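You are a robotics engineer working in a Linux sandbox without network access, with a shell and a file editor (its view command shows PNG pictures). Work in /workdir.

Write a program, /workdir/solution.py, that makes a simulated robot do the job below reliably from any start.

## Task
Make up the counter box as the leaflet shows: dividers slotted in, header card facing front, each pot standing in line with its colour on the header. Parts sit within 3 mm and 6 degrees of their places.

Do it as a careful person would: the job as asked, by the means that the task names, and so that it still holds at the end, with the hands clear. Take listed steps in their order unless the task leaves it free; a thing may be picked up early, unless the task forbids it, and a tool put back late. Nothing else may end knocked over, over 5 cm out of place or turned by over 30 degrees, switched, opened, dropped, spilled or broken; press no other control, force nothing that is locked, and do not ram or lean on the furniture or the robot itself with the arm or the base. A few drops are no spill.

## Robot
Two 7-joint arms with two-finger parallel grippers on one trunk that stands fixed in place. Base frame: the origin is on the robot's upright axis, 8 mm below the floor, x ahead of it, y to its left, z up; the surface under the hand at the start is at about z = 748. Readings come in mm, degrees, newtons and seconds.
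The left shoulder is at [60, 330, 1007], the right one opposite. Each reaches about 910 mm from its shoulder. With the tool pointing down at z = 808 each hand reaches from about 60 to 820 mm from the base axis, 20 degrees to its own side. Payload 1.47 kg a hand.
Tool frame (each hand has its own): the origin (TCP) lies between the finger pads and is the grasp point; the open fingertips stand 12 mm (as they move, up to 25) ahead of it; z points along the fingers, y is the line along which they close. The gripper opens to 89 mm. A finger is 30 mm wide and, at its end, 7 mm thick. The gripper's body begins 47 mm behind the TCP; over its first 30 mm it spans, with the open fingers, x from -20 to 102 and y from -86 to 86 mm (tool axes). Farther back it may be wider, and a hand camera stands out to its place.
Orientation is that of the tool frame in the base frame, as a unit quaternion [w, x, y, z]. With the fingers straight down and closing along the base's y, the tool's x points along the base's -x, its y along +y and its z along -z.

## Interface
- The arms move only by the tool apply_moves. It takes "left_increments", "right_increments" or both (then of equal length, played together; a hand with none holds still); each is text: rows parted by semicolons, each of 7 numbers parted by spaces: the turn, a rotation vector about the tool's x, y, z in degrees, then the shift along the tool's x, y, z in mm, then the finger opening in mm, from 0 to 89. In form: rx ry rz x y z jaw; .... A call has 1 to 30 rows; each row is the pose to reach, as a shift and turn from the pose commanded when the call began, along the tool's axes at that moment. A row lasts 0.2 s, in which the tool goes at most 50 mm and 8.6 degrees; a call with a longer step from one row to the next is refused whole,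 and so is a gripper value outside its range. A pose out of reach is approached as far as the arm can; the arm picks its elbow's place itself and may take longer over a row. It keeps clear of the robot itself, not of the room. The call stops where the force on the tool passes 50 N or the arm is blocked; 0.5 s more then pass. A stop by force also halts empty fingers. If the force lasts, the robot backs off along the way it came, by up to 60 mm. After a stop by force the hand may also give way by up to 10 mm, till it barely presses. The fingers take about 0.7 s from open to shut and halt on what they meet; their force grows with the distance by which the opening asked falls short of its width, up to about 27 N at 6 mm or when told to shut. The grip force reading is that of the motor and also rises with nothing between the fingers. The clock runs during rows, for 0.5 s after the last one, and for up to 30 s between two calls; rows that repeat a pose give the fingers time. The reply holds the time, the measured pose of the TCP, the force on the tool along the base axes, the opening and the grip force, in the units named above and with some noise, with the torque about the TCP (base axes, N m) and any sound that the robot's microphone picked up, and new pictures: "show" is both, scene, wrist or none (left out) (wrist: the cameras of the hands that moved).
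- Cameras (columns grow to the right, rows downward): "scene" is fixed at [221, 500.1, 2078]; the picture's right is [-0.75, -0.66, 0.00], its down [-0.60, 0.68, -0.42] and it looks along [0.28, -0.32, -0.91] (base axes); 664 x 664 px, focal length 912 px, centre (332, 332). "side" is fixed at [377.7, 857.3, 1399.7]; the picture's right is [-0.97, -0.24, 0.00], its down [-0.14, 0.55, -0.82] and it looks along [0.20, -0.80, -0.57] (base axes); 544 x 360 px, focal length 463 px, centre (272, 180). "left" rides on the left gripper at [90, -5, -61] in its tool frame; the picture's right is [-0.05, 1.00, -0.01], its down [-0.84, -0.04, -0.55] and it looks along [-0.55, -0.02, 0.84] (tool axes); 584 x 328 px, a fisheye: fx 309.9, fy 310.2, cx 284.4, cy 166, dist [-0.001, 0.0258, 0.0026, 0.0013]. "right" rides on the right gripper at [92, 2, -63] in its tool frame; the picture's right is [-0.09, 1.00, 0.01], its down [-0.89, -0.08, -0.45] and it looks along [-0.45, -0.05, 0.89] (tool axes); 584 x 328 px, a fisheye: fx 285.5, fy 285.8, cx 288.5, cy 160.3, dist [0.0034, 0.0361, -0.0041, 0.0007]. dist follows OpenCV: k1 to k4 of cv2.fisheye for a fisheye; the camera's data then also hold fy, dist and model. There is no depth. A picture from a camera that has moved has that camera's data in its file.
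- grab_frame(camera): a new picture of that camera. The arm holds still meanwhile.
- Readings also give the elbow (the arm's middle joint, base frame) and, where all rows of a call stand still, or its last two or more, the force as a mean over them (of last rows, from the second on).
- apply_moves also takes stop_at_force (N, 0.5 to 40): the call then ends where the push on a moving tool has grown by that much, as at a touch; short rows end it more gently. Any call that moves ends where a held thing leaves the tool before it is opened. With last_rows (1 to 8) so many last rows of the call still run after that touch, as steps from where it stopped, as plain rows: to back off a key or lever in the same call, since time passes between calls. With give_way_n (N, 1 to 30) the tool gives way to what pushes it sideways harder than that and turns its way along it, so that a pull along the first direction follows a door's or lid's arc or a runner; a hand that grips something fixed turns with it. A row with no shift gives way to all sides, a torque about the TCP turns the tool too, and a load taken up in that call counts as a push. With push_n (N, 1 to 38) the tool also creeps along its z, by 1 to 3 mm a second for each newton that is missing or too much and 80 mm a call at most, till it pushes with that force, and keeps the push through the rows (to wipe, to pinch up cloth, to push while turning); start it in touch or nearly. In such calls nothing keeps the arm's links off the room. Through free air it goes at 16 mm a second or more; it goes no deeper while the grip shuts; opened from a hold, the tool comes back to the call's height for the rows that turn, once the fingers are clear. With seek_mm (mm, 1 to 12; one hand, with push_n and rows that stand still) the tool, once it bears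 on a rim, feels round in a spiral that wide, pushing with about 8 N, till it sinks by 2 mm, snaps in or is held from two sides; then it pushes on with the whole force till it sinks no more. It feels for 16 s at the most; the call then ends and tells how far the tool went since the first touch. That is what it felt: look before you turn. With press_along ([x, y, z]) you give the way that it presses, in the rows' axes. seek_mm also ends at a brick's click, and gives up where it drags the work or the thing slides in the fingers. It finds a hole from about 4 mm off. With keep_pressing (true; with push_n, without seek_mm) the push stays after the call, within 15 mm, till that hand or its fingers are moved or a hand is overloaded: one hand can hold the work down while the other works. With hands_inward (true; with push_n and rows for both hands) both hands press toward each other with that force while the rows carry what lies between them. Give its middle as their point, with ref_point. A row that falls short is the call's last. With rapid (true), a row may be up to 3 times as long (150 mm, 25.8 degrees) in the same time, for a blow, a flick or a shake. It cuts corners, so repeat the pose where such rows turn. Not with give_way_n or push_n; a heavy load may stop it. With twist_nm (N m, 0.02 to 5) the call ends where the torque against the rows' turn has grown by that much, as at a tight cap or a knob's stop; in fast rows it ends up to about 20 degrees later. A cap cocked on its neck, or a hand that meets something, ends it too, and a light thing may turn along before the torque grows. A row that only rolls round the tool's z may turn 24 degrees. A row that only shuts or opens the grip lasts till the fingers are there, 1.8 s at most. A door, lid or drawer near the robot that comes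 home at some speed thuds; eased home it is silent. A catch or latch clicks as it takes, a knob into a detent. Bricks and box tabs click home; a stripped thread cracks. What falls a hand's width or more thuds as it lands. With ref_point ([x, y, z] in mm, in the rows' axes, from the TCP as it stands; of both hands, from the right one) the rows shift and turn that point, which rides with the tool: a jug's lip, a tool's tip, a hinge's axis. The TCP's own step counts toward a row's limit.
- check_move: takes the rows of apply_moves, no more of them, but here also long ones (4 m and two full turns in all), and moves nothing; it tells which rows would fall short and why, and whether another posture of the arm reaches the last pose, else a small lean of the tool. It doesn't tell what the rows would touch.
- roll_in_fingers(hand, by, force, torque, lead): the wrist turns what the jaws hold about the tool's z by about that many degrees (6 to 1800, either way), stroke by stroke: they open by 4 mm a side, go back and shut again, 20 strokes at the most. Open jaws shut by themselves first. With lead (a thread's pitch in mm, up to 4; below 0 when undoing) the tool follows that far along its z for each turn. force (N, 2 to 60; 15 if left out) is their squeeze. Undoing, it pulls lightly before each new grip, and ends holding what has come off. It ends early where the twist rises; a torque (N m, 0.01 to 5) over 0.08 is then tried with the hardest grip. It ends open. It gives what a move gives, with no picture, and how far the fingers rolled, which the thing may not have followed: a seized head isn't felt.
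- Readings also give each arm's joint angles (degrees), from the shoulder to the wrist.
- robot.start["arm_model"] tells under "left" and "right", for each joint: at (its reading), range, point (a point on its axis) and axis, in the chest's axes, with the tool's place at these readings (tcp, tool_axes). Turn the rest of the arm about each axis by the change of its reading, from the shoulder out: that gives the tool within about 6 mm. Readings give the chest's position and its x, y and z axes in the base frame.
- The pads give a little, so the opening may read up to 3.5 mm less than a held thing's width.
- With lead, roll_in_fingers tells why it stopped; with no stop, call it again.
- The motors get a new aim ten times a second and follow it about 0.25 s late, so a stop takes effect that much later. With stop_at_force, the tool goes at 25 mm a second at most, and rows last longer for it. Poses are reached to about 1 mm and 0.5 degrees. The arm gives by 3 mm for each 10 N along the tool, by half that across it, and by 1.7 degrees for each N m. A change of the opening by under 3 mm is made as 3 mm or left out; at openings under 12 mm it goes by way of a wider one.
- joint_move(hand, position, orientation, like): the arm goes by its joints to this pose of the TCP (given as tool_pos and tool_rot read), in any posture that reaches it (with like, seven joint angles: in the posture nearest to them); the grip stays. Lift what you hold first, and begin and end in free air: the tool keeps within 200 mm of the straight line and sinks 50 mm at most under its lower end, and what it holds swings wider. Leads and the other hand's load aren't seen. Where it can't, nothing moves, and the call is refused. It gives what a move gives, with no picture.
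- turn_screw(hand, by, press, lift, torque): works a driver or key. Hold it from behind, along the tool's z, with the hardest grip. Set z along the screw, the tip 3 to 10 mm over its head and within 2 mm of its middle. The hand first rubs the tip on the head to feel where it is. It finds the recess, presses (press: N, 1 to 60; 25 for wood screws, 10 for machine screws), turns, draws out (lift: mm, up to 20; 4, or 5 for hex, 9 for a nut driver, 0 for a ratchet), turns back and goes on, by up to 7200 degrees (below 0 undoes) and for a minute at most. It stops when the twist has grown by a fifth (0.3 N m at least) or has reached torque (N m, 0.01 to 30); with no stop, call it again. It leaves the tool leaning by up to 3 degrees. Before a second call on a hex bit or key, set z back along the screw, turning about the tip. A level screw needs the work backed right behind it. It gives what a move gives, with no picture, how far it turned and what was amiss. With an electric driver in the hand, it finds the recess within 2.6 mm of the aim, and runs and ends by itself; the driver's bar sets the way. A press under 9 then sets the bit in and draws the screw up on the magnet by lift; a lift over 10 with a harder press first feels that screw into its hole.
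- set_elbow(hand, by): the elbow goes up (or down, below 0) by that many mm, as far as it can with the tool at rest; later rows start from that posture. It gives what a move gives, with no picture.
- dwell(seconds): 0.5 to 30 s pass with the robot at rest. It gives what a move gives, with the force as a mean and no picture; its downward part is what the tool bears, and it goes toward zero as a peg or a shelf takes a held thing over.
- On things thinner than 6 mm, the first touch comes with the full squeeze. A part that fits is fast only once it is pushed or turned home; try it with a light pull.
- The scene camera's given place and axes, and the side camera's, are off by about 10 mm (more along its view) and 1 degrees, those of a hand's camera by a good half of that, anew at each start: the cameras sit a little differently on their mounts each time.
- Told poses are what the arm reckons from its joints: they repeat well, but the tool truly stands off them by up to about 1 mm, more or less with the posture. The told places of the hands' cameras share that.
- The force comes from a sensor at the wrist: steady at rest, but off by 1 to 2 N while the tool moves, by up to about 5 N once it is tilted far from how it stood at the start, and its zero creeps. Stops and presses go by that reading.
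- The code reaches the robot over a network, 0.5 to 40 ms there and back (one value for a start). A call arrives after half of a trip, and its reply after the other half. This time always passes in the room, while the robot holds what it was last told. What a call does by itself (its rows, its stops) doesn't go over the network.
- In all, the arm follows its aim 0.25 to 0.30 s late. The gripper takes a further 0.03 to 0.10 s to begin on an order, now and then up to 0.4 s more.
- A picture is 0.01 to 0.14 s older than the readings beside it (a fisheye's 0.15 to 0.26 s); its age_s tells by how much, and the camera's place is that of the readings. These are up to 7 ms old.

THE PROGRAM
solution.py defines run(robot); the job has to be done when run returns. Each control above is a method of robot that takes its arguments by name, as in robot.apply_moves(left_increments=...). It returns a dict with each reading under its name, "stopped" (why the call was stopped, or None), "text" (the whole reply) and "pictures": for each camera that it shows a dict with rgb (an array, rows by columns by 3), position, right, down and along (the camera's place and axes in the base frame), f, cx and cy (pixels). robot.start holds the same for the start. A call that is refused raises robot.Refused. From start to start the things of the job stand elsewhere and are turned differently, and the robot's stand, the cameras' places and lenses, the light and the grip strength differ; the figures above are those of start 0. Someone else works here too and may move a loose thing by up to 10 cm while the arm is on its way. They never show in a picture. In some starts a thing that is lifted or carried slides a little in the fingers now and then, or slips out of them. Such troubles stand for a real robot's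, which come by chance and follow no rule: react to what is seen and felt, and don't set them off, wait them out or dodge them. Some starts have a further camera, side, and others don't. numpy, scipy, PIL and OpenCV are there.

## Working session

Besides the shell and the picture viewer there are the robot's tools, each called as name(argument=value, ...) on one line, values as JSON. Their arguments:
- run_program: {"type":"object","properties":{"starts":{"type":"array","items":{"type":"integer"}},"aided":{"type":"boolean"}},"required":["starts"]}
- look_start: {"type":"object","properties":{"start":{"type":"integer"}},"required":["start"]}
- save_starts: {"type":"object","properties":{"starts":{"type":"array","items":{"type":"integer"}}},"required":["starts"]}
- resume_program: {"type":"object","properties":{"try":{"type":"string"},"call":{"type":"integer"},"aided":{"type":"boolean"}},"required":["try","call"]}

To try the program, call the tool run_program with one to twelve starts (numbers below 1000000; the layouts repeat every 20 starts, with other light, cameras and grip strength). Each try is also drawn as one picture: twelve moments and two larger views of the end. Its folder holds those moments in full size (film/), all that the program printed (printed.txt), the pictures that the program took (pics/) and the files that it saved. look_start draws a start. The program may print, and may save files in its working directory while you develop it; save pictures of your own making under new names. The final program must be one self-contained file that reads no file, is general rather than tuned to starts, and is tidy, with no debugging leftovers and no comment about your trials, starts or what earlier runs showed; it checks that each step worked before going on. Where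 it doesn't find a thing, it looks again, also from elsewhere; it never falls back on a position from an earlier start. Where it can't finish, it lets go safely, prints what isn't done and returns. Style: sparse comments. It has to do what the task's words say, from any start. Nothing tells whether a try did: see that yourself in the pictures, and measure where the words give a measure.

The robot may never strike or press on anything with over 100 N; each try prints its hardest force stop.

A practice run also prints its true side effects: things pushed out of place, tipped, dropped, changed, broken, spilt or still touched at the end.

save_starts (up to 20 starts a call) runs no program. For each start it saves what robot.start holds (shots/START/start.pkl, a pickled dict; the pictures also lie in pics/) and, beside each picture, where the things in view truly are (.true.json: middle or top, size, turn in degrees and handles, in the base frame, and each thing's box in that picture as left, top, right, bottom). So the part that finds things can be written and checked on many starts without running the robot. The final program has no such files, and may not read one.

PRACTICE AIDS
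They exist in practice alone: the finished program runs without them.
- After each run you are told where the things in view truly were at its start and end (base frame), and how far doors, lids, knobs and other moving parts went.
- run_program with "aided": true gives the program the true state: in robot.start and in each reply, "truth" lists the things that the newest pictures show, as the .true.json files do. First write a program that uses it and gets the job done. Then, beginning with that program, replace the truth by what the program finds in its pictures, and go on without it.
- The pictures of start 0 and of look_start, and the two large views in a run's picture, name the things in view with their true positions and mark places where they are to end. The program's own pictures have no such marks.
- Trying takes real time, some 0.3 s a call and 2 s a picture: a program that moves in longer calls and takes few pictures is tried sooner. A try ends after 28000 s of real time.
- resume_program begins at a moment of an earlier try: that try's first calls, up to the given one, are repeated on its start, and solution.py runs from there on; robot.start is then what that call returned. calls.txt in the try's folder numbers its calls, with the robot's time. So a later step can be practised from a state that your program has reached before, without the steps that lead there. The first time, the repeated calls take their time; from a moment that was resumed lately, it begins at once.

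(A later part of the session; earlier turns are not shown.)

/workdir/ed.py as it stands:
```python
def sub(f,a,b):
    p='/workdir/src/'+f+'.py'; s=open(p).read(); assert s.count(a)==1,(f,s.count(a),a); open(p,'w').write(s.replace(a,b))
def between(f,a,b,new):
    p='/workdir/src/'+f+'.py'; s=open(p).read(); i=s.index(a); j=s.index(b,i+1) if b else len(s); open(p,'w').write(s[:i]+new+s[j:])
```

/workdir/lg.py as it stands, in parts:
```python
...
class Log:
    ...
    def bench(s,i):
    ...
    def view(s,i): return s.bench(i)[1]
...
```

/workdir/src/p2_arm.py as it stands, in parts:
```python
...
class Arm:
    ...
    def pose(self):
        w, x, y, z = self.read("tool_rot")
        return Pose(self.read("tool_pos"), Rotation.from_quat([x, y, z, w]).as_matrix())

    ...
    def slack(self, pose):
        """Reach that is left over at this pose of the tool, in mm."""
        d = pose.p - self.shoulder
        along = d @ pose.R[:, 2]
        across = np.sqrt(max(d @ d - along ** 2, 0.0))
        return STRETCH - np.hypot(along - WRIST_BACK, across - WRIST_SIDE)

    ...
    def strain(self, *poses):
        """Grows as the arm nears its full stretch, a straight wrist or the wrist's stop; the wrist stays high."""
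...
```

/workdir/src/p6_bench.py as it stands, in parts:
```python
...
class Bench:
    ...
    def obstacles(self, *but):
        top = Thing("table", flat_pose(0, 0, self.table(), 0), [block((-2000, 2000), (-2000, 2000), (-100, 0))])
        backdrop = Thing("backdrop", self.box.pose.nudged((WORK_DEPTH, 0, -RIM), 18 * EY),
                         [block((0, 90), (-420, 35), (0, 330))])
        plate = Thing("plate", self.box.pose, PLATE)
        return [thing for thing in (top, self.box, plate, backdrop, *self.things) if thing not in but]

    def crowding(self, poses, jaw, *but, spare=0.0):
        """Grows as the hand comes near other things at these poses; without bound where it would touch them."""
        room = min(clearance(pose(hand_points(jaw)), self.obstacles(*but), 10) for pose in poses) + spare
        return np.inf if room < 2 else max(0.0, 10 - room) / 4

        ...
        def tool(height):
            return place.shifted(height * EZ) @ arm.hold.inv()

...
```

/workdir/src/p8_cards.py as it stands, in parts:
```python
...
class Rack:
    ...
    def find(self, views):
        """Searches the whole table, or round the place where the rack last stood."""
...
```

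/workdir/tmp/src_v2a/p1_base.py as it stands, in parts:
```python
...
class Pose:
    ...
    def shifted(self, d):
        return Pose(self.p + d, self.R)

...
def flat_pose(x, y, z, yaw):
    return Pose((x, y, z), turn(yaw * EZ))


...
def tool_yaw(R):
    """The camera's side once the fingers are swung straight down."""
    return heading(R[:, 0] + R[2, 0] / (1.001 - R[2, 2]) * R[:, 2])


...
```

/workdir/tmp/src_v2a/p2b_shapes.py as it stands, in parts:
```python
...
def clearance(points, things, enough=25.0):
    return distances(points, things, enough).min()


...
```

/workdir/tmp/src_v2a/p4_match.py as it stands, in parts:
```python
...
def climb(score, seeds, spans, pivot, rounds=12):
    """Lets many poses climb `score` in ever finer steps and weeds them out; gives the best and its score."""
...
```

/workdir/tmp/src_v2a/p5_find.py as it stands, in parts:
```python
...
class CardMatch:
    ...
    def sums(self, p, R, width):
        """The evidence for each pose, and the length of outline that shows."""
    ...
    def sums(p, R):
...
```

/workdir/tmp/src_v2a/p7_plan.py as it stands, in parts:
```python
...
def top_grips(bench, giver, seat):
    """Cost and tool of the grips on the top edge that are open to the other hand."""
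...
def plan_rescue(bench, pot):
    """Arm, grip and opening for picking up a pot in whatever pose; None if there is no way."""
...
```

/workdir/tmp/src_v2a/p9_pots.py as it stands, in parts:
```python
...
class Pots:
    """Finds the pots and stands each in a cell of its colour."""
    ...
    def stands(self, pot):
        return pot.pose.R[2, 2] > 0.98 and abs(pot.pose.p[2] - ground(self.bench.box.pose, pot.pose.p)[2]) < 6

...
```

```bash
cd /workdir && grep -h "TROUBLE the .* slipped out" runs/*/out.txt | sed 's/the [a-z]* pot/pot/' | sort | uniq -c; grep -l "header card slipped\|long divider slipped" runs/*/out.txt; echo; echo lifts: header $(grep -h -A6 "plan header" runs/*/out.txt | grep -c drawn) long $(grep -h -A6 "plan long" runs/*/out.txt | grep -c drawn) short $(grep -h -A6 "plan short" runs/*/out.txt | grep -c drawn) pots $(grep -h "^  pot " runs/*/out.txt | wc -l); for d in runs/024*; do echo $d $(wc -l < $d/calls.txt) $(grep -c "left the tool" $d/calls.txt); done
```

```text
     18 TROUBLE pot slipped out of the fingers
      1 TROUBLE pot slipped out of the fingers [616.07   5.96 813.08]
      5 TROUBLE the header card slipped out of the fingers
     15 TROUBLE the long divider slipped out of the fingers
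      5 TROUBLE the short divider slipped out of the fingers
      1 TROUBLE the short divider slipped out of the fingers [ 703.38 -377.51  778.64]
runs/015_start2/out.txt
runs/022_start111/out.txt
runs/022_start122/out.txt
runs/022_start123/out.txt
runs/022_start124/out.txt
runs/022_start126/out.txt
runs/022_start128/out.txt
runs/023_start124/out.txt
runs/023_start128/out.txt
runs/023_start129/out.txt
runs/023_start130/out.txt
runs/023_start132/out.txt
runs/023_start133/out.txt
runs/023_start134/out.txt
runs/023_start135/out.txt

lifts: header 45 long 88 short 236 pots 497
runs/024_start1000 459 0
runs/024_start1001 450 0
runs/024_start1002 426 0
runs/024_start1003 545 0
runs/024_start1004 425 0
runs/024_start1005 482 0
runs/024_start1006 543 0
runs/024_start1007 455 0
```

```bash
cd /workdir && for s in 161 162; do grep -A75 "TEST drop header" runs/029_start$s/out.txt | grep -v "views_round\|overview\|match\|upturned" | cut -c1-200 >/dev/null; awk '/TEST drop header/{f=1} f' runs/029_start$s/out.txt | grep -v "views_round\|overview\|  match\|upturned" | cut -c1-170 | head -32; echo; done
```

```text
TEST drop header card 5 14
TROUBLE test drop
   TRUE new header card [732. 189. 774.] yaw -82.0 tilt 80 [739.0, 809.0] in box [100. 190. -15.]
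      tight way left 7.581419479022429 [np.float64(5.4), np.float64(5.4), np.float64(5.5), np.float64(6.3), np.float64(7.1), np.float64(6.5), np.float64(6.8)]
      tight way left 7.581419479022429 [np.float64(5.4), np.float64(5.4), np.float64(5.5), np.float64(6.3), np.float64(7.1), np.float64(6.5), np.float64(6.8)]
      card header card [731. 189. 774.] 80 0.22 0.22
      ways [  681.5 -2205.    681.5 -2181.7]
   rescue: card at [731. 189. 774.] 98 80
   pickup cost 2.6267303902794845
   rescue plan right tips [ 62.   1. 111.] z [ 0.84  0.3  -0.45] (15, 21, 3)
   pic 132 pick_up r call 632 t 933.8 [83, 77, -63, 79, -42, -9, 16]
      hover [ 0.17 -0.43  0.21]
   gripped r t 939.1 F [1.5, -0.5, 3.0] gap 6.3 slack 51 [72, 80, -56, 64, -41, -2, 11] 
   lifted r t 941.5 F [1.9, -1.0, -0.8] gap 2.6 slack 61 [72, 72, -51, 68, -44, -2, 6] 
   show plan right z [ 0.    0.26 -0.97] yaw -90 card up [-0.   -0.5   0.87] 5
   showing r t 950.0 F [0.8, -0.4, -0.6] gap 2.6 slack 203 [59, -3, -33, 116, 13, 60, 109] 
   pic 133 inspect l call 642 t 954.4 [9, 38, 28, 42, 1, 108, 73]
   TRUE hold header card [ 3.8  0.3 -6.5] tilt 26
   pic 134 inspect l call 645 t 959.8 [10, -35, 49, 138, -41, 39, 88]
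   TRUE hold header card [ 3.8  0.3 -6.5] tilt 26
   pic 135 inspect l call 648 t 964.9 [10, -16, -1, 125, 41, 62, 92]
   TRUE hold header card [ 3.8  0.3 -6.5] tilt 26
      measure 2.5 0.19 [-0.41 -1.25 -1.04] [ 0.4  -3.95 -0.09]
      ways [ 261.5 -507.3    8.5 -507.3]
   taken over l t 973.4 F [1.0, -0.2, 0.3] gap 2.6 slack 131 [17, 3, 15, 97, 2, 77, 122] 
   show plan left z [-0.43 -0.25 -0.87] yaw 30 card up [0. 0. 1.] 37
   showing l t 986.7 F [1.2, 1.1, -0.5] gap 2.6 slack 35 [9, 38, 18, 60, 12, 99, 56] 
   pic 136 inspect r call 663 t 990.5 [-12, 20, 23, 88, 30, 88, 65]
   pic 137 inspect r call 666 t 992.7 [-14, -21, 21, 134, 53, 64, 81]
   ## call 667 check_move None  {'right hand would fall short': 'row 15, 16 (row 15: joint 7 at its end (1 is at the shoulder); short by 2.0 mm and 65.0 degrees; another 
   pic 138 inspect r call 670 t 999.5 [40, -20, -31, 137, 59, 53, -105]
      measure 2.5 0.34 [-1.14 -0.03 -3.  ] [-0.62 -0.26  0.12]

TEST drop header card 13 13
TROUBLE test drop
   TRUE new header card [719.  17. 790.] yaw -91.0 tilt 48 [747.0, 833.0] in box [75.  8. -6.]
      card header card [719.  17. 789.] 49 0.1 0.1
      card header card [ 882. -184.  846.] 162 -0.02 -0.06
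      card header card [692.  15. 773.] 81 -0.0 -0.0
      card header card [689.  -1. 764.] 80 -0.02 -0.02
      ways [  127.5 -1898.    127.5 -1890.3]
   rescue: card at [719.  17. 789.] 89 49
   pickup cost 1.017180493498644
   rescue plan right tips [ -9.   0. 110.] z [ 0.73 -0.27 -0.63] (0, 16, 3)
   pic 139 pick_up r call 671 t 1016.3 [67, 40, -33, 97, -49, 33, 2]
      hover [-0.4   0.52  0.01]
   gripped r t 1022.0 F [2.1, -0.7, 3.8] gap 2.9 slack 127 [63, 46, -32, 92, -49, 29, 2] 
   lifted r t 1024.3 F [0.6, -0.8, -0.3] gap 2.9 slack 129 [62, 41, -31, 93, -48, 32, -2] 
   show plan right z [ 0.    0.26 -0.97] yaw -90 card up [0. 0. 1.] 4
   showing r t 1031.9 F [-1.5, 1.1, 0.0] gap 2.9 slack 169 [64, 5, -32, 107, 17, 60, 115] 
   pic 140 inspect l call 681 t 1036.2 [0, 48, 24, 42, 18, 112, 64]
   TRUE hold header card [ 0.6 -0.3  0.9] tilt 2
   pic 141 inspect l call 684 t 1039.4 [-16, -49, 21, 150, 57, 64, 100]
   TRUE hold header card [ 0.6 -0.3  0.9] tilt 2
   pic 142 inspect l call 687 t 1042.0 [-16, 0, 16, 109, 40, 82, 69]
   TRUE hold header card [ 0.6 -0.3  0.9] tilt 2
      measure 2.5 0.17 [ 0.29 -0.17 -0.34] [-0.57 -1.93 -0.16]
      ways [ 294.3 -561.   130.7 -561. ]
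   taken over l t 1050.1 F [0.0, 0.6, 0.4] gap 2.9 slack 239 [-8, -6, 25, 122, 39, 59, 87] 
   show plan left z [-0.25 -0.43 -0.87] yaw 60 card up [0. 0. 1.] 37
   showing l t 1062.6 F [0.8, 0.7, -0.4] gap 2.9 slack 131 [-6, 15, 26, 96, 23, 76, 72] 
   pic 143 inspect r call 702 t 1066.5 [-10, 23, 24, 83, 26, 87, 69]
   pic 144 inspect r call 705 t 1068.7 [-6, -9, 26, 111, 20, 68, 114]
   pic 145 inspect r call 708 t 1073.2 [4, -38, 54, 143, -42, 33, 93]
      measure 2.5 0.21 [-2.39  0.02  0.28] [-0.17  0.04 -0.02]
```

```bash
cd /workdir && cat t37.py; cat exp.py; cat lg.py; cat src/p2b_shapes.py
```

```text
"""pickup, drag and push plans at logged card rescues"""
from lg import *
for run in sys.argv[1:]:
    L=Log(run); last=None
    for i in range(17,len(L)):
        for n,p,R in L.L[i]['things']:
            if n in KINDS and Pose(p,R).tilt>8 and not L.L[i]['hold'] and (last is None or np.linalg.norm(p-last)>4) and any(t['name']==n and np.linalg.norm(Pose(p,R)(KINDS[n].middle)-t['centre'])<4 for t in L.L[i]['truth']):
                last=p; b=L.bench(i)[0]; c=[t for t in b.things if np.allclose(t.pose.p,p)][0]; t0=time.time()
                cost,g=plan_pickup(b,c,c.pose); t1=time.time(); top=c.pose(corners(c.kind.block))[:,2].max()-b.table()
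                q=top<12 and plan_drag(b,c)
                print(run,i,n,b.box.pose.inv()(c.pose(c.kind.middle)).round(),round(c.pose.tilt),'top',round(top,1),'pick',round(cost,1),g and (g[0].name,g[1](24*EZ).round(),g[2:]),'drag',q and (q[0].name,q[1].p.round(),round(tool_yaw(q[1].R)),q[2][::2,:2].round().tolist(),round(plan_pickup(b,c,c.pose.shifted(q[2][-1]))[0],1)),'%.1f %.1f s'%(t1-t0,time.time()-t1))
import sys,pickle,glob
sys.path.insert(0,'/workdir')
for f in sorted(glob.glob('/workdir/src/p*.py')):
    exec(compile(open(f).read(),f,'exec'),globals())
np.set_printoptions(precision=2,suppress=True,linewidth=200)
LOG=[]
def say(a,tag=''):
    r=a.reply; p=a.pose
    extra={k:v for k,v in r.items() if not k.startswith(('left_','right_','chest')) and k not in('text','clock','stopped','truth','pictures','arm_model') and 'allow a turn' not in k and not k.startswith('stopped')}
    print(tag,a.name[0],r['clock'],p.p,'err',p.p-a.aim.p,'F',a.read('wrist_force'),'T',a.read('torque'),'gap',a.gap,a.read('finger_force'),'slack %.0f'%a.slack(p),[int(j) for j in a.read('joint angles')],(r['stopped'] or '')[:90],extra or '')
def snap(robot,cam,tag='',arms=()):
    r=robot.grab_frame(camera=cam); p=dict(r['pictures'][cam]); p.update(tag=tag,cam=cam,truth=r.get('truth'),arms={a.name:(a.pose.p,a.pose.R,a.gap) for a in arms}); LOG.append(p); return p
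def truth(robot,name,cam='side'):
    t=snap(robot,cam,name)['truth']
    print('   TRUTH',name,[([int(c) for c in x['centre']],x['yaw'],x['tilt'],x['foot_top_z']) for x in t if name in x['name']])
def save(): pickle.dump(LOG,open('log.pkl','wb'))
from st import *
import time,types
class FR:
    def __init__(s,d): s.start=d
def load_log(run):
    L=pickle.load(open(f'/workdir/runs/{run}/log.pkl','rb')); meta=L[-1]; rb=FR(meta['start'])
    arms={h:Arm(rb,h) for h in('left','right')}
    V=[]
    for p in L[:-1]:
        if p['cam'] in arms:
            a=arms[p['cam']]; pp,R,g=p['arms'][a.name]; q=Rotation.from_matrix(R).as_quat()
            a.reply={f'{a.name}_tool_pos':pp,f'{a.name}_tool_rot':[q[3],*q[:3]],f'{a.name}_finger_gap':g}
            v=View(p,a)
        else: v=View(p)
        v.tag=p['tag']; v.cam=p['cam']; v.log=p; V.append(v)
    return V,arms,meta
def draw(v,pts,scale=2,col=(255,0,255),im=None,uv=False):
    if im is None: im=cv2.resize(v.rgb[...,::-1].astype(np.uint8),None,fx=scale,fy=scale,interpolation=cv2.INTER_CUBIC)
    for u in (pts if uv else v.project(pts)):
        if np.abs(u).max()<2000: cv2.circle(im,tuple(np.rint(((u+.5)*scale-.5)*16).astype(int)),14,col,-1,cv2.LINE_AA,4)
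    return im
def crop(v,pts,pts2=None,size=440):
    uv=v.project(pts); c=(uv.min(0)+uv.max(0))/2; sc=int(np.clip(size/(np.ptp(uv,axis=0).max()+25),1,6)); im=draw(v,pts,sc)
    if pts2 is not None: draw(v,pts2,sc,(0,255,0),im)
    return cv2.getRectSubPix(im,(size,size*2//3),tuple(c*sc))
def sheet(ims,n=2,name='tmp/a.png'):
    h=max(i.shape[0] for i in ims); w=max(i.shape[1] for i in ims)
    ims=[np.pad(i,((0,h-i.shape[0]),(0,w-i.shape[1]),(0,0))) for i in ims]; ims+=[ims[0]*0]*(-len(ims)%n)
    cv2.imwrite('/workdir/'+name,np.vstack([np.hstack(ims[i:i+n]) for i in range(0,len(ims),n)]))

KINDS={k.name:k for k in(LONG,SHORT,HEADER)}
class Log:
    def __init__(s,run):
        s.L=pickle.load(open((glob.glob(f'/workdir/runs/{run}/log.pkl') or glob.glob(f'/workdir/runs/{run}*/log.pkl'))[0],'rb')); s.start=s.L[-1]['start']
    def __len__(s): return len(s.L)-1
    def bench(s,i):
        p=dict(s.L[i]); p['rgb']=cv2.imdecode(p['rgb'],1); b=Bench(FR(s.start))
        for a in b.arms:
            pp,R,g=p['arms'][a.name]; q=Rotation.from_matrix(R).as_quat()
            a.reply={f'{a.name}_tool_pos':pp,f'{a.name}_tool_rot':[q[3],*q[:3]],f'{a.name}_finger_gap':g}
            if a.name in p['hold']: a.hold=Pose(*p['hold'][a.name])
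            later=[q for q in s.L[i:-1] if q['cam']==a.name and q['box']] or [q for q in s.L[:-1] if q['cam']==a.name and q['box']]
            a.board=.37
            if later: a.mount=later[0]['mount']; a.box=b.box.pose=Pose(*later[0]['box'])
            if a.name==p['cam']: arm=a
        for n,pp,R in p['things']:
            if n in KINDS: b.things.append(Thing(n,Pose(pp,R),[KINDS[n].block],KINDS[n]))
            elif n=='rack':
                k=[HEADER,SHORT,LONG][sum(t.name=='rack' for t in b.things)]; b.things.append(Thing(n,Pose(pp,R),rack_bars(k)))
            elif 'pot' in n: b.things.append(Thing(n,Pose(pp,R),POT,n.split()[0]))
        v=View(p,arm); v.tag=p['tag']; v.truth=p['truth']
        return b,v
    def view(s,i): return s.bench(i)[1]
    def img(s,i,scale=1.5):
        v=s.view(i); im=draw(v,np.zeros((0,3)),scale); cv2.putText(im,f'{i} {v.tag} {v.arm.name}',(3,14),0,.5,(0,255,255)); return im
if __name__=='__main__':
    L=Log(sys.argv[1]); ids=[int(i) for i in sys.argv[2:]]; sheet([L.img(i,1.4 if len(ids)<7 else 1) for i in ids],2 if len(ids)<7 else 3)


# ---------------------------------------------------------------- shapes

# Box frame: middle of the liner's rim, x to the back, y to the left.
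RIM, DEPTH, PITCH, ROW = 48.3, 41.7, 53.0, 26.5
LINER_IN, LINER_OUT = np.array([51.4, 130.6]), np.array([55.7, 134.9])
CHANNEL = 60.0
POT_RADIUS, POT_HEIGHT = 19.0, 58.0
RACK_HEIGHT, RACK_FLOOR = 18.0, 6.0
PATCH_WIDTH, PATCH_LOW, PATCH_HIGH = 47.0, 56.0, 87.0
HUES = {"red": 2.0, "gold": 41.0, "green": 140.0, "blue": 222.0, "purple": 278.0}


@dataclass(frozen=True)
class Kind:
    """A card. Its frame lies in the middle of its lower edge, x along it, z up."""
    name: str
    length: float
    height: float
    rack: tuple
    slots: tuple = (0.0,)
    notches: tuple = ()
    notched: tuple = (0.0, 0.0)

    @property
    def pinch(self):
        return 18.0 if self is SHORT else 21.0

    @property
    def flips(self):
        """The ways round in which it may sit."""
        return [Pose()] if self is HEADER else [Pose(), flat_pose(0, 0, 0, 180)]

    @property
    def middle(self):
        return self.height / 2 * EZ

    @property
    def block(self):
        return block((-self.length / 2, self.length / 2), (-1.5, 1.5), (0, self.height))


LONG = Kind("long divider", 269.0, 38.0, (80.0, 22.0), notches=(-79.5, -26.5, 26.5, 79.5), notched=(19.0, 38.0))
SHORT = Kind("short divider", 110.0, 38.0, (45.0, 76.0), (-54.0, -18.0, 18.0, 54.0), (0.0,), (0.0, 19.0))
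HEADER = Kind("header card", 268.0, 125.0, (80.0, 22.0))


def block(x, y, z):
    return np.sort(np.array([x, y, z], float).T, axis=0)


def rack_block(kind):
    return block((-kind.rack[0], kind.rack[0]), (-kind.rack[1], kind.rack[1]),
                 (-RACK_FLOOR, RACK_HEIGHT - RACK_FLOOR))


def rack_bars(kind):
    """The rack as the bars between its slots."""
    cuts = [-kind.rack[1], *(slot + side for slot in kind.slots for side in (-2, 2)), kind.rack[1]]
    return [block(rack_block(kind)[:, 0], y, rack_block(kind)[:, 2]) for y in zip(cuts[::2], cuts[1::2])]


def lattice(*ranges, step):
    axes = [np.linspace(lo, hi, int(np.ceil((hi - lo) / step)) + 1) for lo, hi in ranges]
    return np.stack(np.meshgrid(*axes, indexing="ij"), -1).reshape(-1, len(ranges))


def corners(b):
    return np.array(list(itertools.product(*b.T)))


def block_distance(b, points):
    d = np.maximum(b[0] - points, points - b[1])
    return np.linalg.norm(np.maximum(d, 0), axis=-1) + np.minimum(d.max(-1), 0)


def finger_blocks(jaw):
    tip, half = tip_depth(jaw), jaw / 2
    return [block(x, (s * y0, s * y1), z) for s in (-1, 1) for x, y0, y1, z in (
        ((-15, 15), half, half + 7, (tip - 10, tip)),
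        ((-15, 15), half, half + 13, (tip - 44, tip - 10)),
        ((-15, 15), half, half + 28, (tip - 60, tip - 44)),
        ((-8, 8), half, half + 47, (tip - 90, tip - 60)))]


POT = [block((-a, a), (-b, b), (0, POT_HEIGHT)) for a, b in ((19, 8), (15, 15), (8, 19))]
BOX = [block((-60, 66), (-139, 139), (-RIM, -DEPTH)),
       block((-60, -LINER_IN[0]), (-139, 139), (-RIM, 0)), block((LINER_IN[0], 66), (-139, 139), (-RIM, 0)),
       block((-60, 66), (-139, -LINER_IN[1]), (-RIM, 0)), block((-60, 66), (LINER_IN[1], 139), (-RIM, 0))]
PLATE = [block(x, (s * 139, s * y), (-RIM, height - RIM)) for s in (-1, 1)
         for x, y, height in (((-65, 72), 160, 3), ((-38, 44), 156, 5.5), ((-42, 47), 145, 12))]
LINER_SEAMS = [block((-x, x), (-y, y), (z - 1, z)) for (x, y), z in ((LINER_OUT, 0), (LINER_IN, -DEPTH))]
BODY = [block((-38, 38), (-57, 57), (-160, -47)), block((-63, -38), (-23, 23), (-121, -81)),
        block((68, 112), (-22, 22), (-100, -52)), block((38, 68), (-10, 10), (-130, -90)),
        block((-50, 50), (-50, 50), (-270, -160))]


def skin(blocks, step):
    """Points on the surfaces of the blocks."""
    filled = [(b, lattice(*b.T, step=step)) for b in blocks]
    return np.vstack([points[block_distance(b, points) > -1e-6] for b, points in filled])


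@lru_cache(maxsize=None)
def hand_points(jaw):
    return np.vstack([skin(finger_blocks(jaw), 7.5), skin(BODY, 16)])


@dataclass(eq=False)
class Thing:
    """A rigid thing: blocks in the frame `pose`."""
    name: str
    pose: Pose
    blocks: list
    kind: object = None


def distances(points, things, enough=25.0):
    """From each point to the nearest of the things, up to `enough`."""
    least = np.full(np.shape(points)[:-1], float(enough))
    for thing in things:
        local, bounds = thing.pose.inv()(points), np.vstack(thing.blocks)
        near = np.all((local > bounds.min(0) - enough) & (local < bounds.max(0) + enough), axis=-1)
        if near.any():
            least[near] = np.min([least[near], *(block_distance(b, local[near]) for b in thing.blocks)], axis=0)
    return least


def clearance(points, things, enough=25.0):
    return distances(points, things, enough).min()


def blocked(eye, points, blocks):
    """Whether the line of sight to each point passes through one of the blocks."""
    hit = np.zeros(len(points), bool)
    d = points - eye
    d = np.where(np.abs(d) < 1e-6, 1e-6, d)
    for b in blocks:
        t = np.sort(((b + [[0.1], [-0.1]] - eye)[:, None] / d), axis=0)
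        hit |= (t[0].max(1) < np.minimum(t[1].min(1), 1.0)) & (t[1].min(1) > 0)
    return hit


def segment(a, b, step):
    """Rows of point and direction along an edge."""
    a, b = np.array(a, float), np.array(b, float)
    count = max(1, round(np.linalg.norm(b - a) / step))
    points = a + np.outer((np.arange(count) + 0.5) / count, b - a)
    return np.hstack([points, np.tile(unit(b - a), (count, 1))])


def block_edges(b, step):
    return np.vstack([segment(p, q, step) for p, q in itertools.combinations(corners(b), 2)
                      if np.count_nonzero(p != q) == 1 and np.abs(p - q).max() > 4])
```

```bash
cd /workdir && cat > t40.py <<'E'
from lg import *
for run,ids in (('029_start162',(140,143,146)),('029_start161',(133,136,139))):
  L=Log(run)
  for i in ids:
    b,v=L.bench(i); arm=[a for a in b.arms if a.hold][0]; card=[t for t in b.things if t.kind is HEADER][0]; arm.load=card; arm.width=3
    seat=flat_pose(CHANNEL,0,-DEPTH,90); tool=arm.hold.inv(); P=arm.box@seat@tool
    print(run,i,arm.name,'tips',tool(25*EZ).round(),'z',tool.R[:,2],'x',tool.R[:,0],'yaw',round(tool_yaw(P.R)),'strain',arm.strain(P.shifted(26*EZ)),arm.strain(P.shifted(52*EZ)),'slack',round(arm.slack(P.shifted(52*EZ))),'crowd',b.crowding([P.shifted(26*EZ)],14,card))
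    if i==ids[0]:
        print([(round(c,1),t(25*EZ)[0].round(),round(tool_yaw((arm.box@seat@t).R)),round(np.degrees(np.arcsin(t.R[2,0])))) for c,t in top_grips(b,arm,seat)])
        print([(t.name,b.box.pose.inv()(t.pose.p).round(),round(t.pose.tilt)) for t in b.things if t.blocks is POT])
E
python t40.py | sed 's/np.float64//g;s/array//g'
```

```text
029_start162 140 right tips [ -9.   0. 109.] z [-0.26  0.   -0.97] x [ 0.97  0.   -0.26] yaw 89 strain inf inf slack -58 crowd 0.0
[((11.7), (-100.0), -91, -30), ((13.0), (-100.0), -91, -15), ((11.7), (-75.0), -91, -30), ((14.3), (-50.0), -91, -30)]
[('red pot', ([ 28., 116., -46.]), 15), ('red pot', ([-26., 105., -42.]), 0), ('gold pot', ([-26.,  52., -42.]), 0), ('green pot', ([-27.,  -1., -42.]), 0), ('blue pot', ([-26., -54., -42.]), 0), ('purple pot', ([ -26., -108.,  -42.]), 0), ('gold pot', ([ 26.,  53., -42.]), 0)]
029_start162 143 left tips [-75.   0. 111.] z [ 0.5  -0.   -0.87] x [-0.87 -0.   -0.5 ] yaw -91 strain inf inf slack -131 crowd 0.0
029_start162 146 right tips [ 25.   0. 111.] z [-0.5  -0.   -0.87] x [-0.87  0.    0.5 ] yaw -91 strain inf inf slack -114 crowd 0.0
029_start161 133 right tips [ 62.   0. 110.] z [ 0.26  0.   -0.97] x [0.97 0.   0.26] yaw 88 strain 2.1027437340607236 inf slack 3 crowd 0.0
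[((11.7), (-100.0), -92, -30), ((12.2), (-100.0), -92, -15), ((11.2), (-75.0), -92, -30), ((14.8), (-75.0), -92, -15), ((13.8), (-50.0), -92, -30)]
[('red pot', ([-25., 106., -42.]), 0), ('red pot', ([ 26., 107., -42.]), 0), ('gold pot', ([ 27.,  54., -42.]), 0), ('gold pot', ([-27.,  54., -42.]), 0), ('green pot', ([-27.,  -0., -42.]), 0), ('green pot', ([ 26.,   1., -42.]), 0), ('blue pot', ([ 26., -55., -42.]), 0), ('blue pot', ([-27., -53., -42.]), 0), ('purple pot', ([ -25., -105.,  -42.]), 0), ('purple pot', ([  27., -106.,  -42.]), 0)]
029_start161 136 left tips [-75.  -0. 111.] z [ 0.5   0.   -0.87] x [-0.87 -0.   -0.5 ] yaw -92 strain inf inf slack -115 crowd 0.0
029_start161 139 right tips [ 50.   0. 107.] z [-0.26  0.   -0.97] x [-0.97 -0.    0.26] yaw -92 strain inf inf slack -71 crowd 0.0
```

View /workdir/runs/029_start167/film.png

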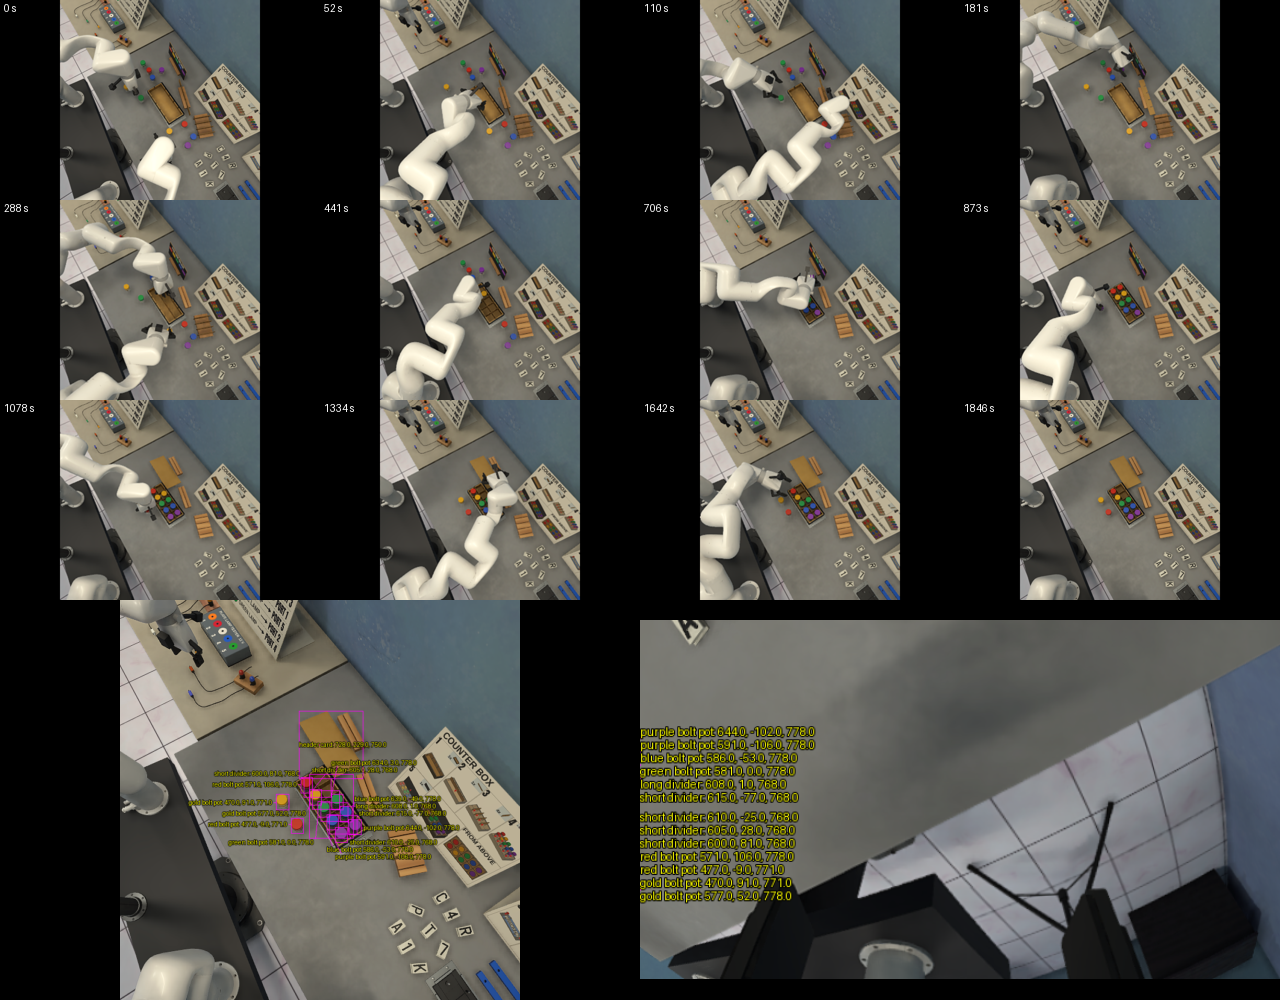

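```bash
cd /workdir && awk '/TEST drop header/{f=1} f' runs/029_start165/out.txt | grep -v "views_round\|overview\|upturned" | grep -n "TRUE\|red\|inserted\|seated\|show\|taken\|TROUBLE\|tight\|pic" | cut -c1-150 | head -40; cat src/p5_find.py | sed -n '/^def ground/,$p' | head -190
```

```text
2:TROUBLE test drop
3:   TRUE new header card [814. 244. 759.] yaw -77.0 tilt 100 [747.0, 771.0] in box [242. 206. -37.]
7:   pickup cost 10.78676051503699
9:   pic 176 pick_up l call 832 t 1227.9 [54, 49, -59, 112, -68, -2, 20]
13:   show plan left z [-0.26 -0.97  0.  ] yaw -15 card up [-0. -1.  0.] 90
14:   showing l t 1241.8 F [-1.2, -1.1, 3.9] gap 3.0 slack 342 [3, 13, -2, 139, 77, 96, -64] 
15:   pic 177 inspect r call 841 t 1246.2 [-4, -12, 36, 113, 12, 54, -11]
16:   TRUE new header card [496.  51. 939.] yaw 30.0 tilt 89 [936.0, 942.0] in box [-87.  33. 143.]
17:   TRUE new red bolt pot [547. 124. 787.] yaw 178.0 tilt 28 [750.0, 825.0] in box [-32. 103.  -9.]
18:   pic 178 inspect r call 844 t 1248.9 [9, -14, -5, 135, 71, 63, -113]
19:   pic 179 inspect r call 847 t 1253.7 [6, 22, 20, 72, 8, 94, 65]
22:   taken over r t 1264.1 F [0.5, -0.1, -0.8] gap 2.7 slack 40 [-10, 69, 41, 61, 39, 103, -26] 
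23:   pic 180 slot_in r call 864 t 1289.4 [19, 40, 12, 61, 5, 72, 113]
25:   pic 181 watch l call 865 t 1288.2 [11, -34, 17, 159, 45, 24, 129]
28:   inserted 0 0.0 r t 1297.7 F [-1.9, -0.5, 5.9] gap 2.7 slack 59 [17, 43, 14, 72, 4, 59, 111] 
29:   pic 182 watch l call 873 t 1288.2 [11, -34, 17, 159, 45, 24, 129]
31:      seated 0.64 [-0.    0.   -1.25] 0.1
35:      placed red pot
36:TROUBLE the red pot is not seen standing in its cell
40:      placed red pot
41:TROUBLE the red pot is not seen standing in its cell
45:      placed red pot
46:TROUBLE the red pot is not seen standing in its cell
58:exp.Trouble: the red pot is not seen standing in its cell
59:Stopped: the red pot is not seen standing in its cell. Not done: the last check of the pots.
def ground(box, point):
    """The point on the table, or on the floor of the box, below `point`."""
    inside = np.all(np.abs(box.inv()(point)[:2]) < LINER_IN)
    return np.r_[point[:2], box.p[2] - (DEPTH if inside else RIM)]


def find_pots(views, colour, box, area, others):
    """The two pots of one colour, standing or not, as far as they are seen."""
    found, spent, table = {}, [], box.p[2] - RIM
    masked = [view.without([thing for thing in others if thing.kind is HEADER]) for view in views]
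    for lid in lid_places(masked, colour, table, area):
        near, known = best_views(views, lid, others), [*others, *found]
        if near and clearance(lid[None], known + spent) > 3:
            seeds = [Pose(lid - R @ (48 * EZ), R) for R in ALL_WAYS] if len(near) > 1 else []
            pose, likeness = match_pot(near, colour, Pose(ground(box, lid)), seeds, known)
            core = pose([15 * EZ, 43 * EZ])
            if likeness > 0.5 and min(clearance(core, known), core[:, 2].min() - table) > 6:
                found[Thing(f"{colour} pot", pose, POT, colour)] = likeness
            else:
                spent.append(Thing("no pot", Pose(lid), [block(*[(-20, 20)] * 3)]))
        if sum(likeness > 0.72 for likeness in found.values()) == 2:
            break
    return sorted(found, key=found.get)[-2:]


def fit_upturned(views, top, box, others):
    """The pose of a pot that stands on its lid with its pale bottom near `top`; None if there is none."""
    pose = Pose(ground(box, top) + POT_HEIGHT * EZ, turn(180 * EX))
    near, out = best_views(views, pose.p, others), circle(30)
    if len(near) < 2 or clearance(pose([20 * EZ]), others) < 10:
        return None
    pose, sharpness = edge_search(near, pose, np.hstack([17.6 * out, np.cross(EZ, out)]), [], (9, 9, 0, 0, 0, 0),
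                                  others, (whiteness,), 0.6)
    print('      upturned',pose.p.round(),round(sharpness,2))  #DEV
    return pose if sharpness > 0.31 else None
```

```bash
cd /workdir && sed -n '/^ALL_WAYS/,/^def ground/p' src/p5_find.py | head -120; grep -n "^def \|^class \|^    def " src/p4_match.py src/p5_find.py | cut -d: -f2- | tr '\n' ';' | cut -c1-2500
```

```text
ALL_WAYS = [turn(137.5 * k * EZ) @ turn(np.degrees(np.arccos(c)) * EY) for k, c in enumerate(np.linspace(1, -1, 90))]


def discs(views, feature, heights, surround, least, table, area):
    """Where the views agree on a pot-sized blob of this feature, the likeliest first."""
    disc = np.vstack([r * circle(3 * r)[:, :2] for r in (4, 9, 13, 16)])
    ring = np.vstack([r * circle(2 * r)[:, :2] for r in (23, 26)])
    peaks = []
    for z in heights:
        places, (scores,) = top_scores(views, [(feature, z, disc, 1.0), (feature, z, ring, surround)], [0], table, area)
        while scores.max() > least:
            place = places[np.unravel_index(scores.argmax(), scores.shape)]
            peaks.append((scores.max(), *place, table + z))
            scores[np.linalg.norm(places - place, axis=-1) < 34] = 0
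    peaks.sort(reverse=True)
    return [np.array([x, y, z]) for _, x, y, z in peaks if np.hypot(*([x, abs(y)] - SHOULDER)) < REACH][:14]


def lid_places(views, colour, table, area):
    yield from discs(views, (painted, colour), [POT_HEIGHT + 3], -0.7, 0.4, table, area)
    yield from discs(views, (painted, colour), [25, 45, 75, 95, 120], -0.7, 0.12, table, area)


def match_pot(views, colour, standing, seeds, others):
    """The pose in which a pot explains the pictures best, and how well; `standing` wins a close call."""
    stacks = []
    for view in views:
        depth = depth_map(view, others)
        paint = np.maximum(view.feature(painted, colour), view.feature(brown) * (depth > 2000) * (colour == "gold"))
        stacks.append(np.dstack([2 * paint - 1, view.feature(pale) - 1, depth]))
    is_painted = POT_SKIN[:, 6] > 0

    def sums(p, R):
        points, normals = carried(p, R, POT_SKIN[:, :3]), carried(0 * p, R, POT_SKIN[:, 3:6])
        agreed, shown = np.zeros((2, len(p)))
        for view, stack in zip(views, stacks):
            seen, sight = view.sample(stack, view.project(points)), view.camera.p - points
            far = np.linalg.norm(sight, axis=-1)
            area = np.maximum(np.sum(normals * sight, -1), 0) / far * (far < seen[..., 2] + 3)
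            agreed += np.sum(area * np.where(is_painted, seen[..., 0], seen[..., 1]), 1)
            shown += area @ is_painted
        return agreed, shown

    fits = []
    for starts, spans, liking in (([standing] if standing else [], (4, 4, 0, 0, 0, 0), 1.2),
                                  (seeds, (6, 6, 6, 12, 12, 0), 1)):
        if starts:
            pose, score = climb(lambda p, R: sums(p, R)[0], starts, spans, 48 * EZ)
            fits.append((score * liking, score / (sums(pose.p[None], pose.R[None])[1][0] + 150), pose))
            if fits[-1][1] > 0.75:
                break
    _, likeness, pose = max(fits, key=lambda fit: fit[0])
    print('      match',colour,len(views),[(round(f[0]),round(float(f[1]),2)) for f in fits],pose(29*EZ).round(),round(np.degrees(np.arccos(pose.R[2,2])))) if len(fits)>1 or likeness<.75 else None  #DEV
    return pose, likeness


def best_views(views, point, others, count=4):
    seeing = [view for view in views
              if view.clear(view.project(point + 12 * circle(4))).all() and not hidden(view, point[None], others)[0]]
    return sorted(seeing, key=lambda view: np.linalg.norm(view.camera.p - point))[:count]


def ground(box, point):
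5:def ramp(x, zero, one):;9:def hue_off(view, hue):;13:def brown(view):;17:def warmth(view):;21:def dark(view):;25:def pale(view):;29:def whiteness(view):;33:def whiter_than_table(view):;38:def tone(view, width):;42:def golden(view):;46:def board_shade(views, box):;52:def painted(view, colour):;59:def vivid(view):;63:def tint(view, colour):;72:def top_scores(views, layers, yaws, level, area, cell=3.0):;98:def top_search(views, layers, yaws, level, area):;104:def patch(x, y, hole=(0, 0)):;109:def around(point, reach):;113:def edge_normals(view, points, directions, camera=None):;119:def edge_strength(view, points, directions, width, feature=None):;128:def hidden_from(eye, points, things):;136:def hidden(view, points, things):;140:def depth_map(view, things):;156:def climb(score, seeds, spans, pivot, rounds=12):;173:def carried(p, R, points):;177:def visible_edges(view, pose, edges, blocks, others=()):;182:def edge_search(views, pose, edges, blocks, spans, others=(), feature=None, finest=0.12):;215:def trace(view, image, points, directions, brighter, reach, camera=None):;232:def liner_edges():;257:class Lock:;265:    def misfit(self, box, camera):;269:def lock_box(view, guess, reaches=(4, 2, 1.5), others=()):;293:def calibrate(locks):;295:    def misfit(x):;5:def strips(x, y):;10:def rack_layers(kind, slots):;25:def card_edges(kind, step=6.0):;39:def rack_model(kind, slots):;45:def find_rack(views, kind, slots, yaws, table, area, others):;59:def read_header(views, pose, others):;71:def face_rows(kind):;73:    def frame(x, z, step, paint):;89:class CardMatch:;92:    def __init__(self, views, kind, others):;98:    def sums(self, p, R, width):;123:    def sunk(self, points):;135:    def best(self, seeds, spans, pivot, width):;144:    def polish(self, pose, free):;155:    def in_fingers(self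, guess, pinch, scale, spans=(3, 0, 2, 0, 1.5, 0)):;164:    def strokes(self, view, maps, fresh, near):;178:    def lines(self, near, table):;202:    def right_way_round(self, pose, before):;211:    def hinged(self, edge, shifts, count):;220:    def doubt(self, pose, before):;226:    def search(self, before, table, least):;249:def unexplained(view, things, depth):;264:def circle(count):;269:def pot_edges(view, pose):;283:def fit_pot(view, guess, colour, spans, others=()):;292:    def misfit(shift):;306:def pot_skin():;321:def discs(views, feature, heights, surround, least, table, area):;336:def lid_places(views, colour, table, area):;341:def match_pot(views, colour, standing, 
```

```bash
cd /workdir && python lg.py 029_start165 183 184 185 186 187 188
```

```text
(no output)
```

View /workdir/tmp/a.png

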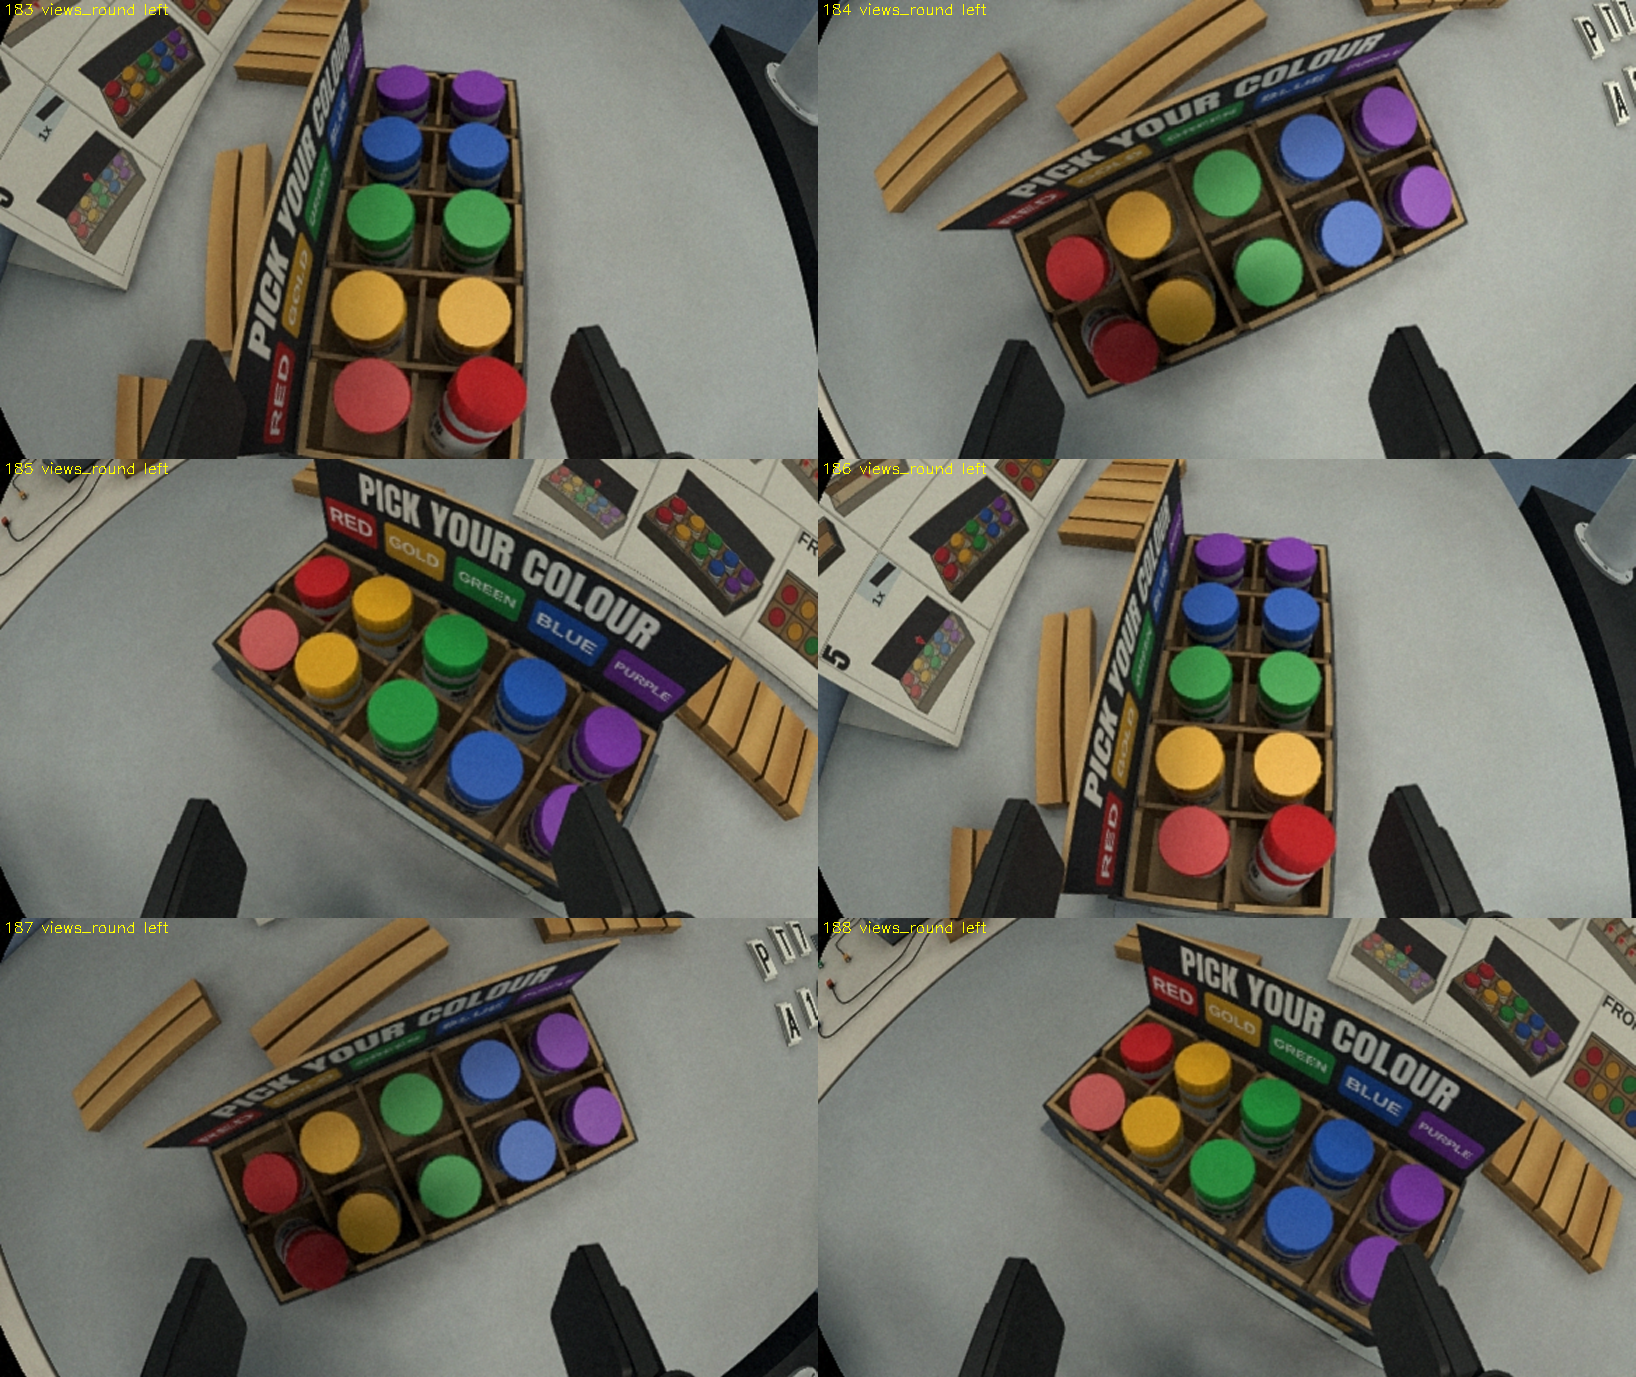

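```bash
cd /workdir && python - <<'E'
from ed import *
sub('p5_find','''            pose, score = climb(lambda p, R: sums(p, R)[0], starts, spans, 48 * EZ)
            fits.append((score * liking, score / (sums(pose.p[None], pose.R[None])[1][0] + 150), pose))
            if fits[-1][1] > 0.75:
                break
''','''            pose, score = climb(lambda p, R: sums(p, R)[0], starts, spans, 48 * EZ)
            has_room = clearance(pose([25 * EZ]), others) > POT_RADIUS - 5
            fits.append((score * liking ** has_room, score / (sums(pose.p[None], pose.R[None])[1][0] + 150), pose))
            if has_room and fits[-1][1] > 0.75:
                break
''')
E
cat > t41.py <<'E'
from lg import *
L=Log(sys.argv[1]); i,j=int(sys.argv[2]),int(sys.argv[3])
b,_=L.bench(i); V=[L.view(k) for k in range(i,j+1)]; P=Pots(b); P.find(V)
T=[t for v in V[:3] for t in v.truth if 'pot' in t['name']]
for p in P.all:
    c=p.pose(29*EZ); t=min(T,key=lambda t:np.linalg.norm(c-t['centre'])); print(p.name,(c-t['centre']).round(1),round(p.pose.tilt),t['tilt'],P.stands(p),round(clearance(p.pose([25*EZ]),b.obstacles(p)[1:]),1))
    if not P.stands(p): plan_rescue(b,p)
E
python t41.py 029_start165 186 197
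```

```text
      match red 4 [(3804, 0.84), (4102, 0.92)] [542. 122. 777.] 20
red pot [0.4 1.3 0.2] 0 0 True 17.5
red pot [-4.8 -1.5 -9.7] 20 28 False 14.9
   rescue plan red pot [542. 122. 777.] axis [ 0.06 -0.33  0.94] left 7.3 slant 60 jaw 58 tips [ 0. -1. 51.] z [ 0.41 -0.53 -0.74] rest 0.8
gold pot [0.1 0.5 0.2] 0 0 True 23.5
gold pot [1.  0.  0.2] 0 0 True 24.3
green pot [ 0.6 -0.6  0.2] 0 0 True 23.7
green pot [-0.3 -0.2  0.2] 0 0 True 24.2
blue pot [ 1.  -0.7  0.2] 0 0 True 24.2
blue pot [ 1.1 -0.3  0.2] 0 0 True 23.4
purple pot [ 0.  -0.2  0.2] 0 0 True 24.3
purple pot [0.7 0.9 0.2] 0 0 True 23.6
```

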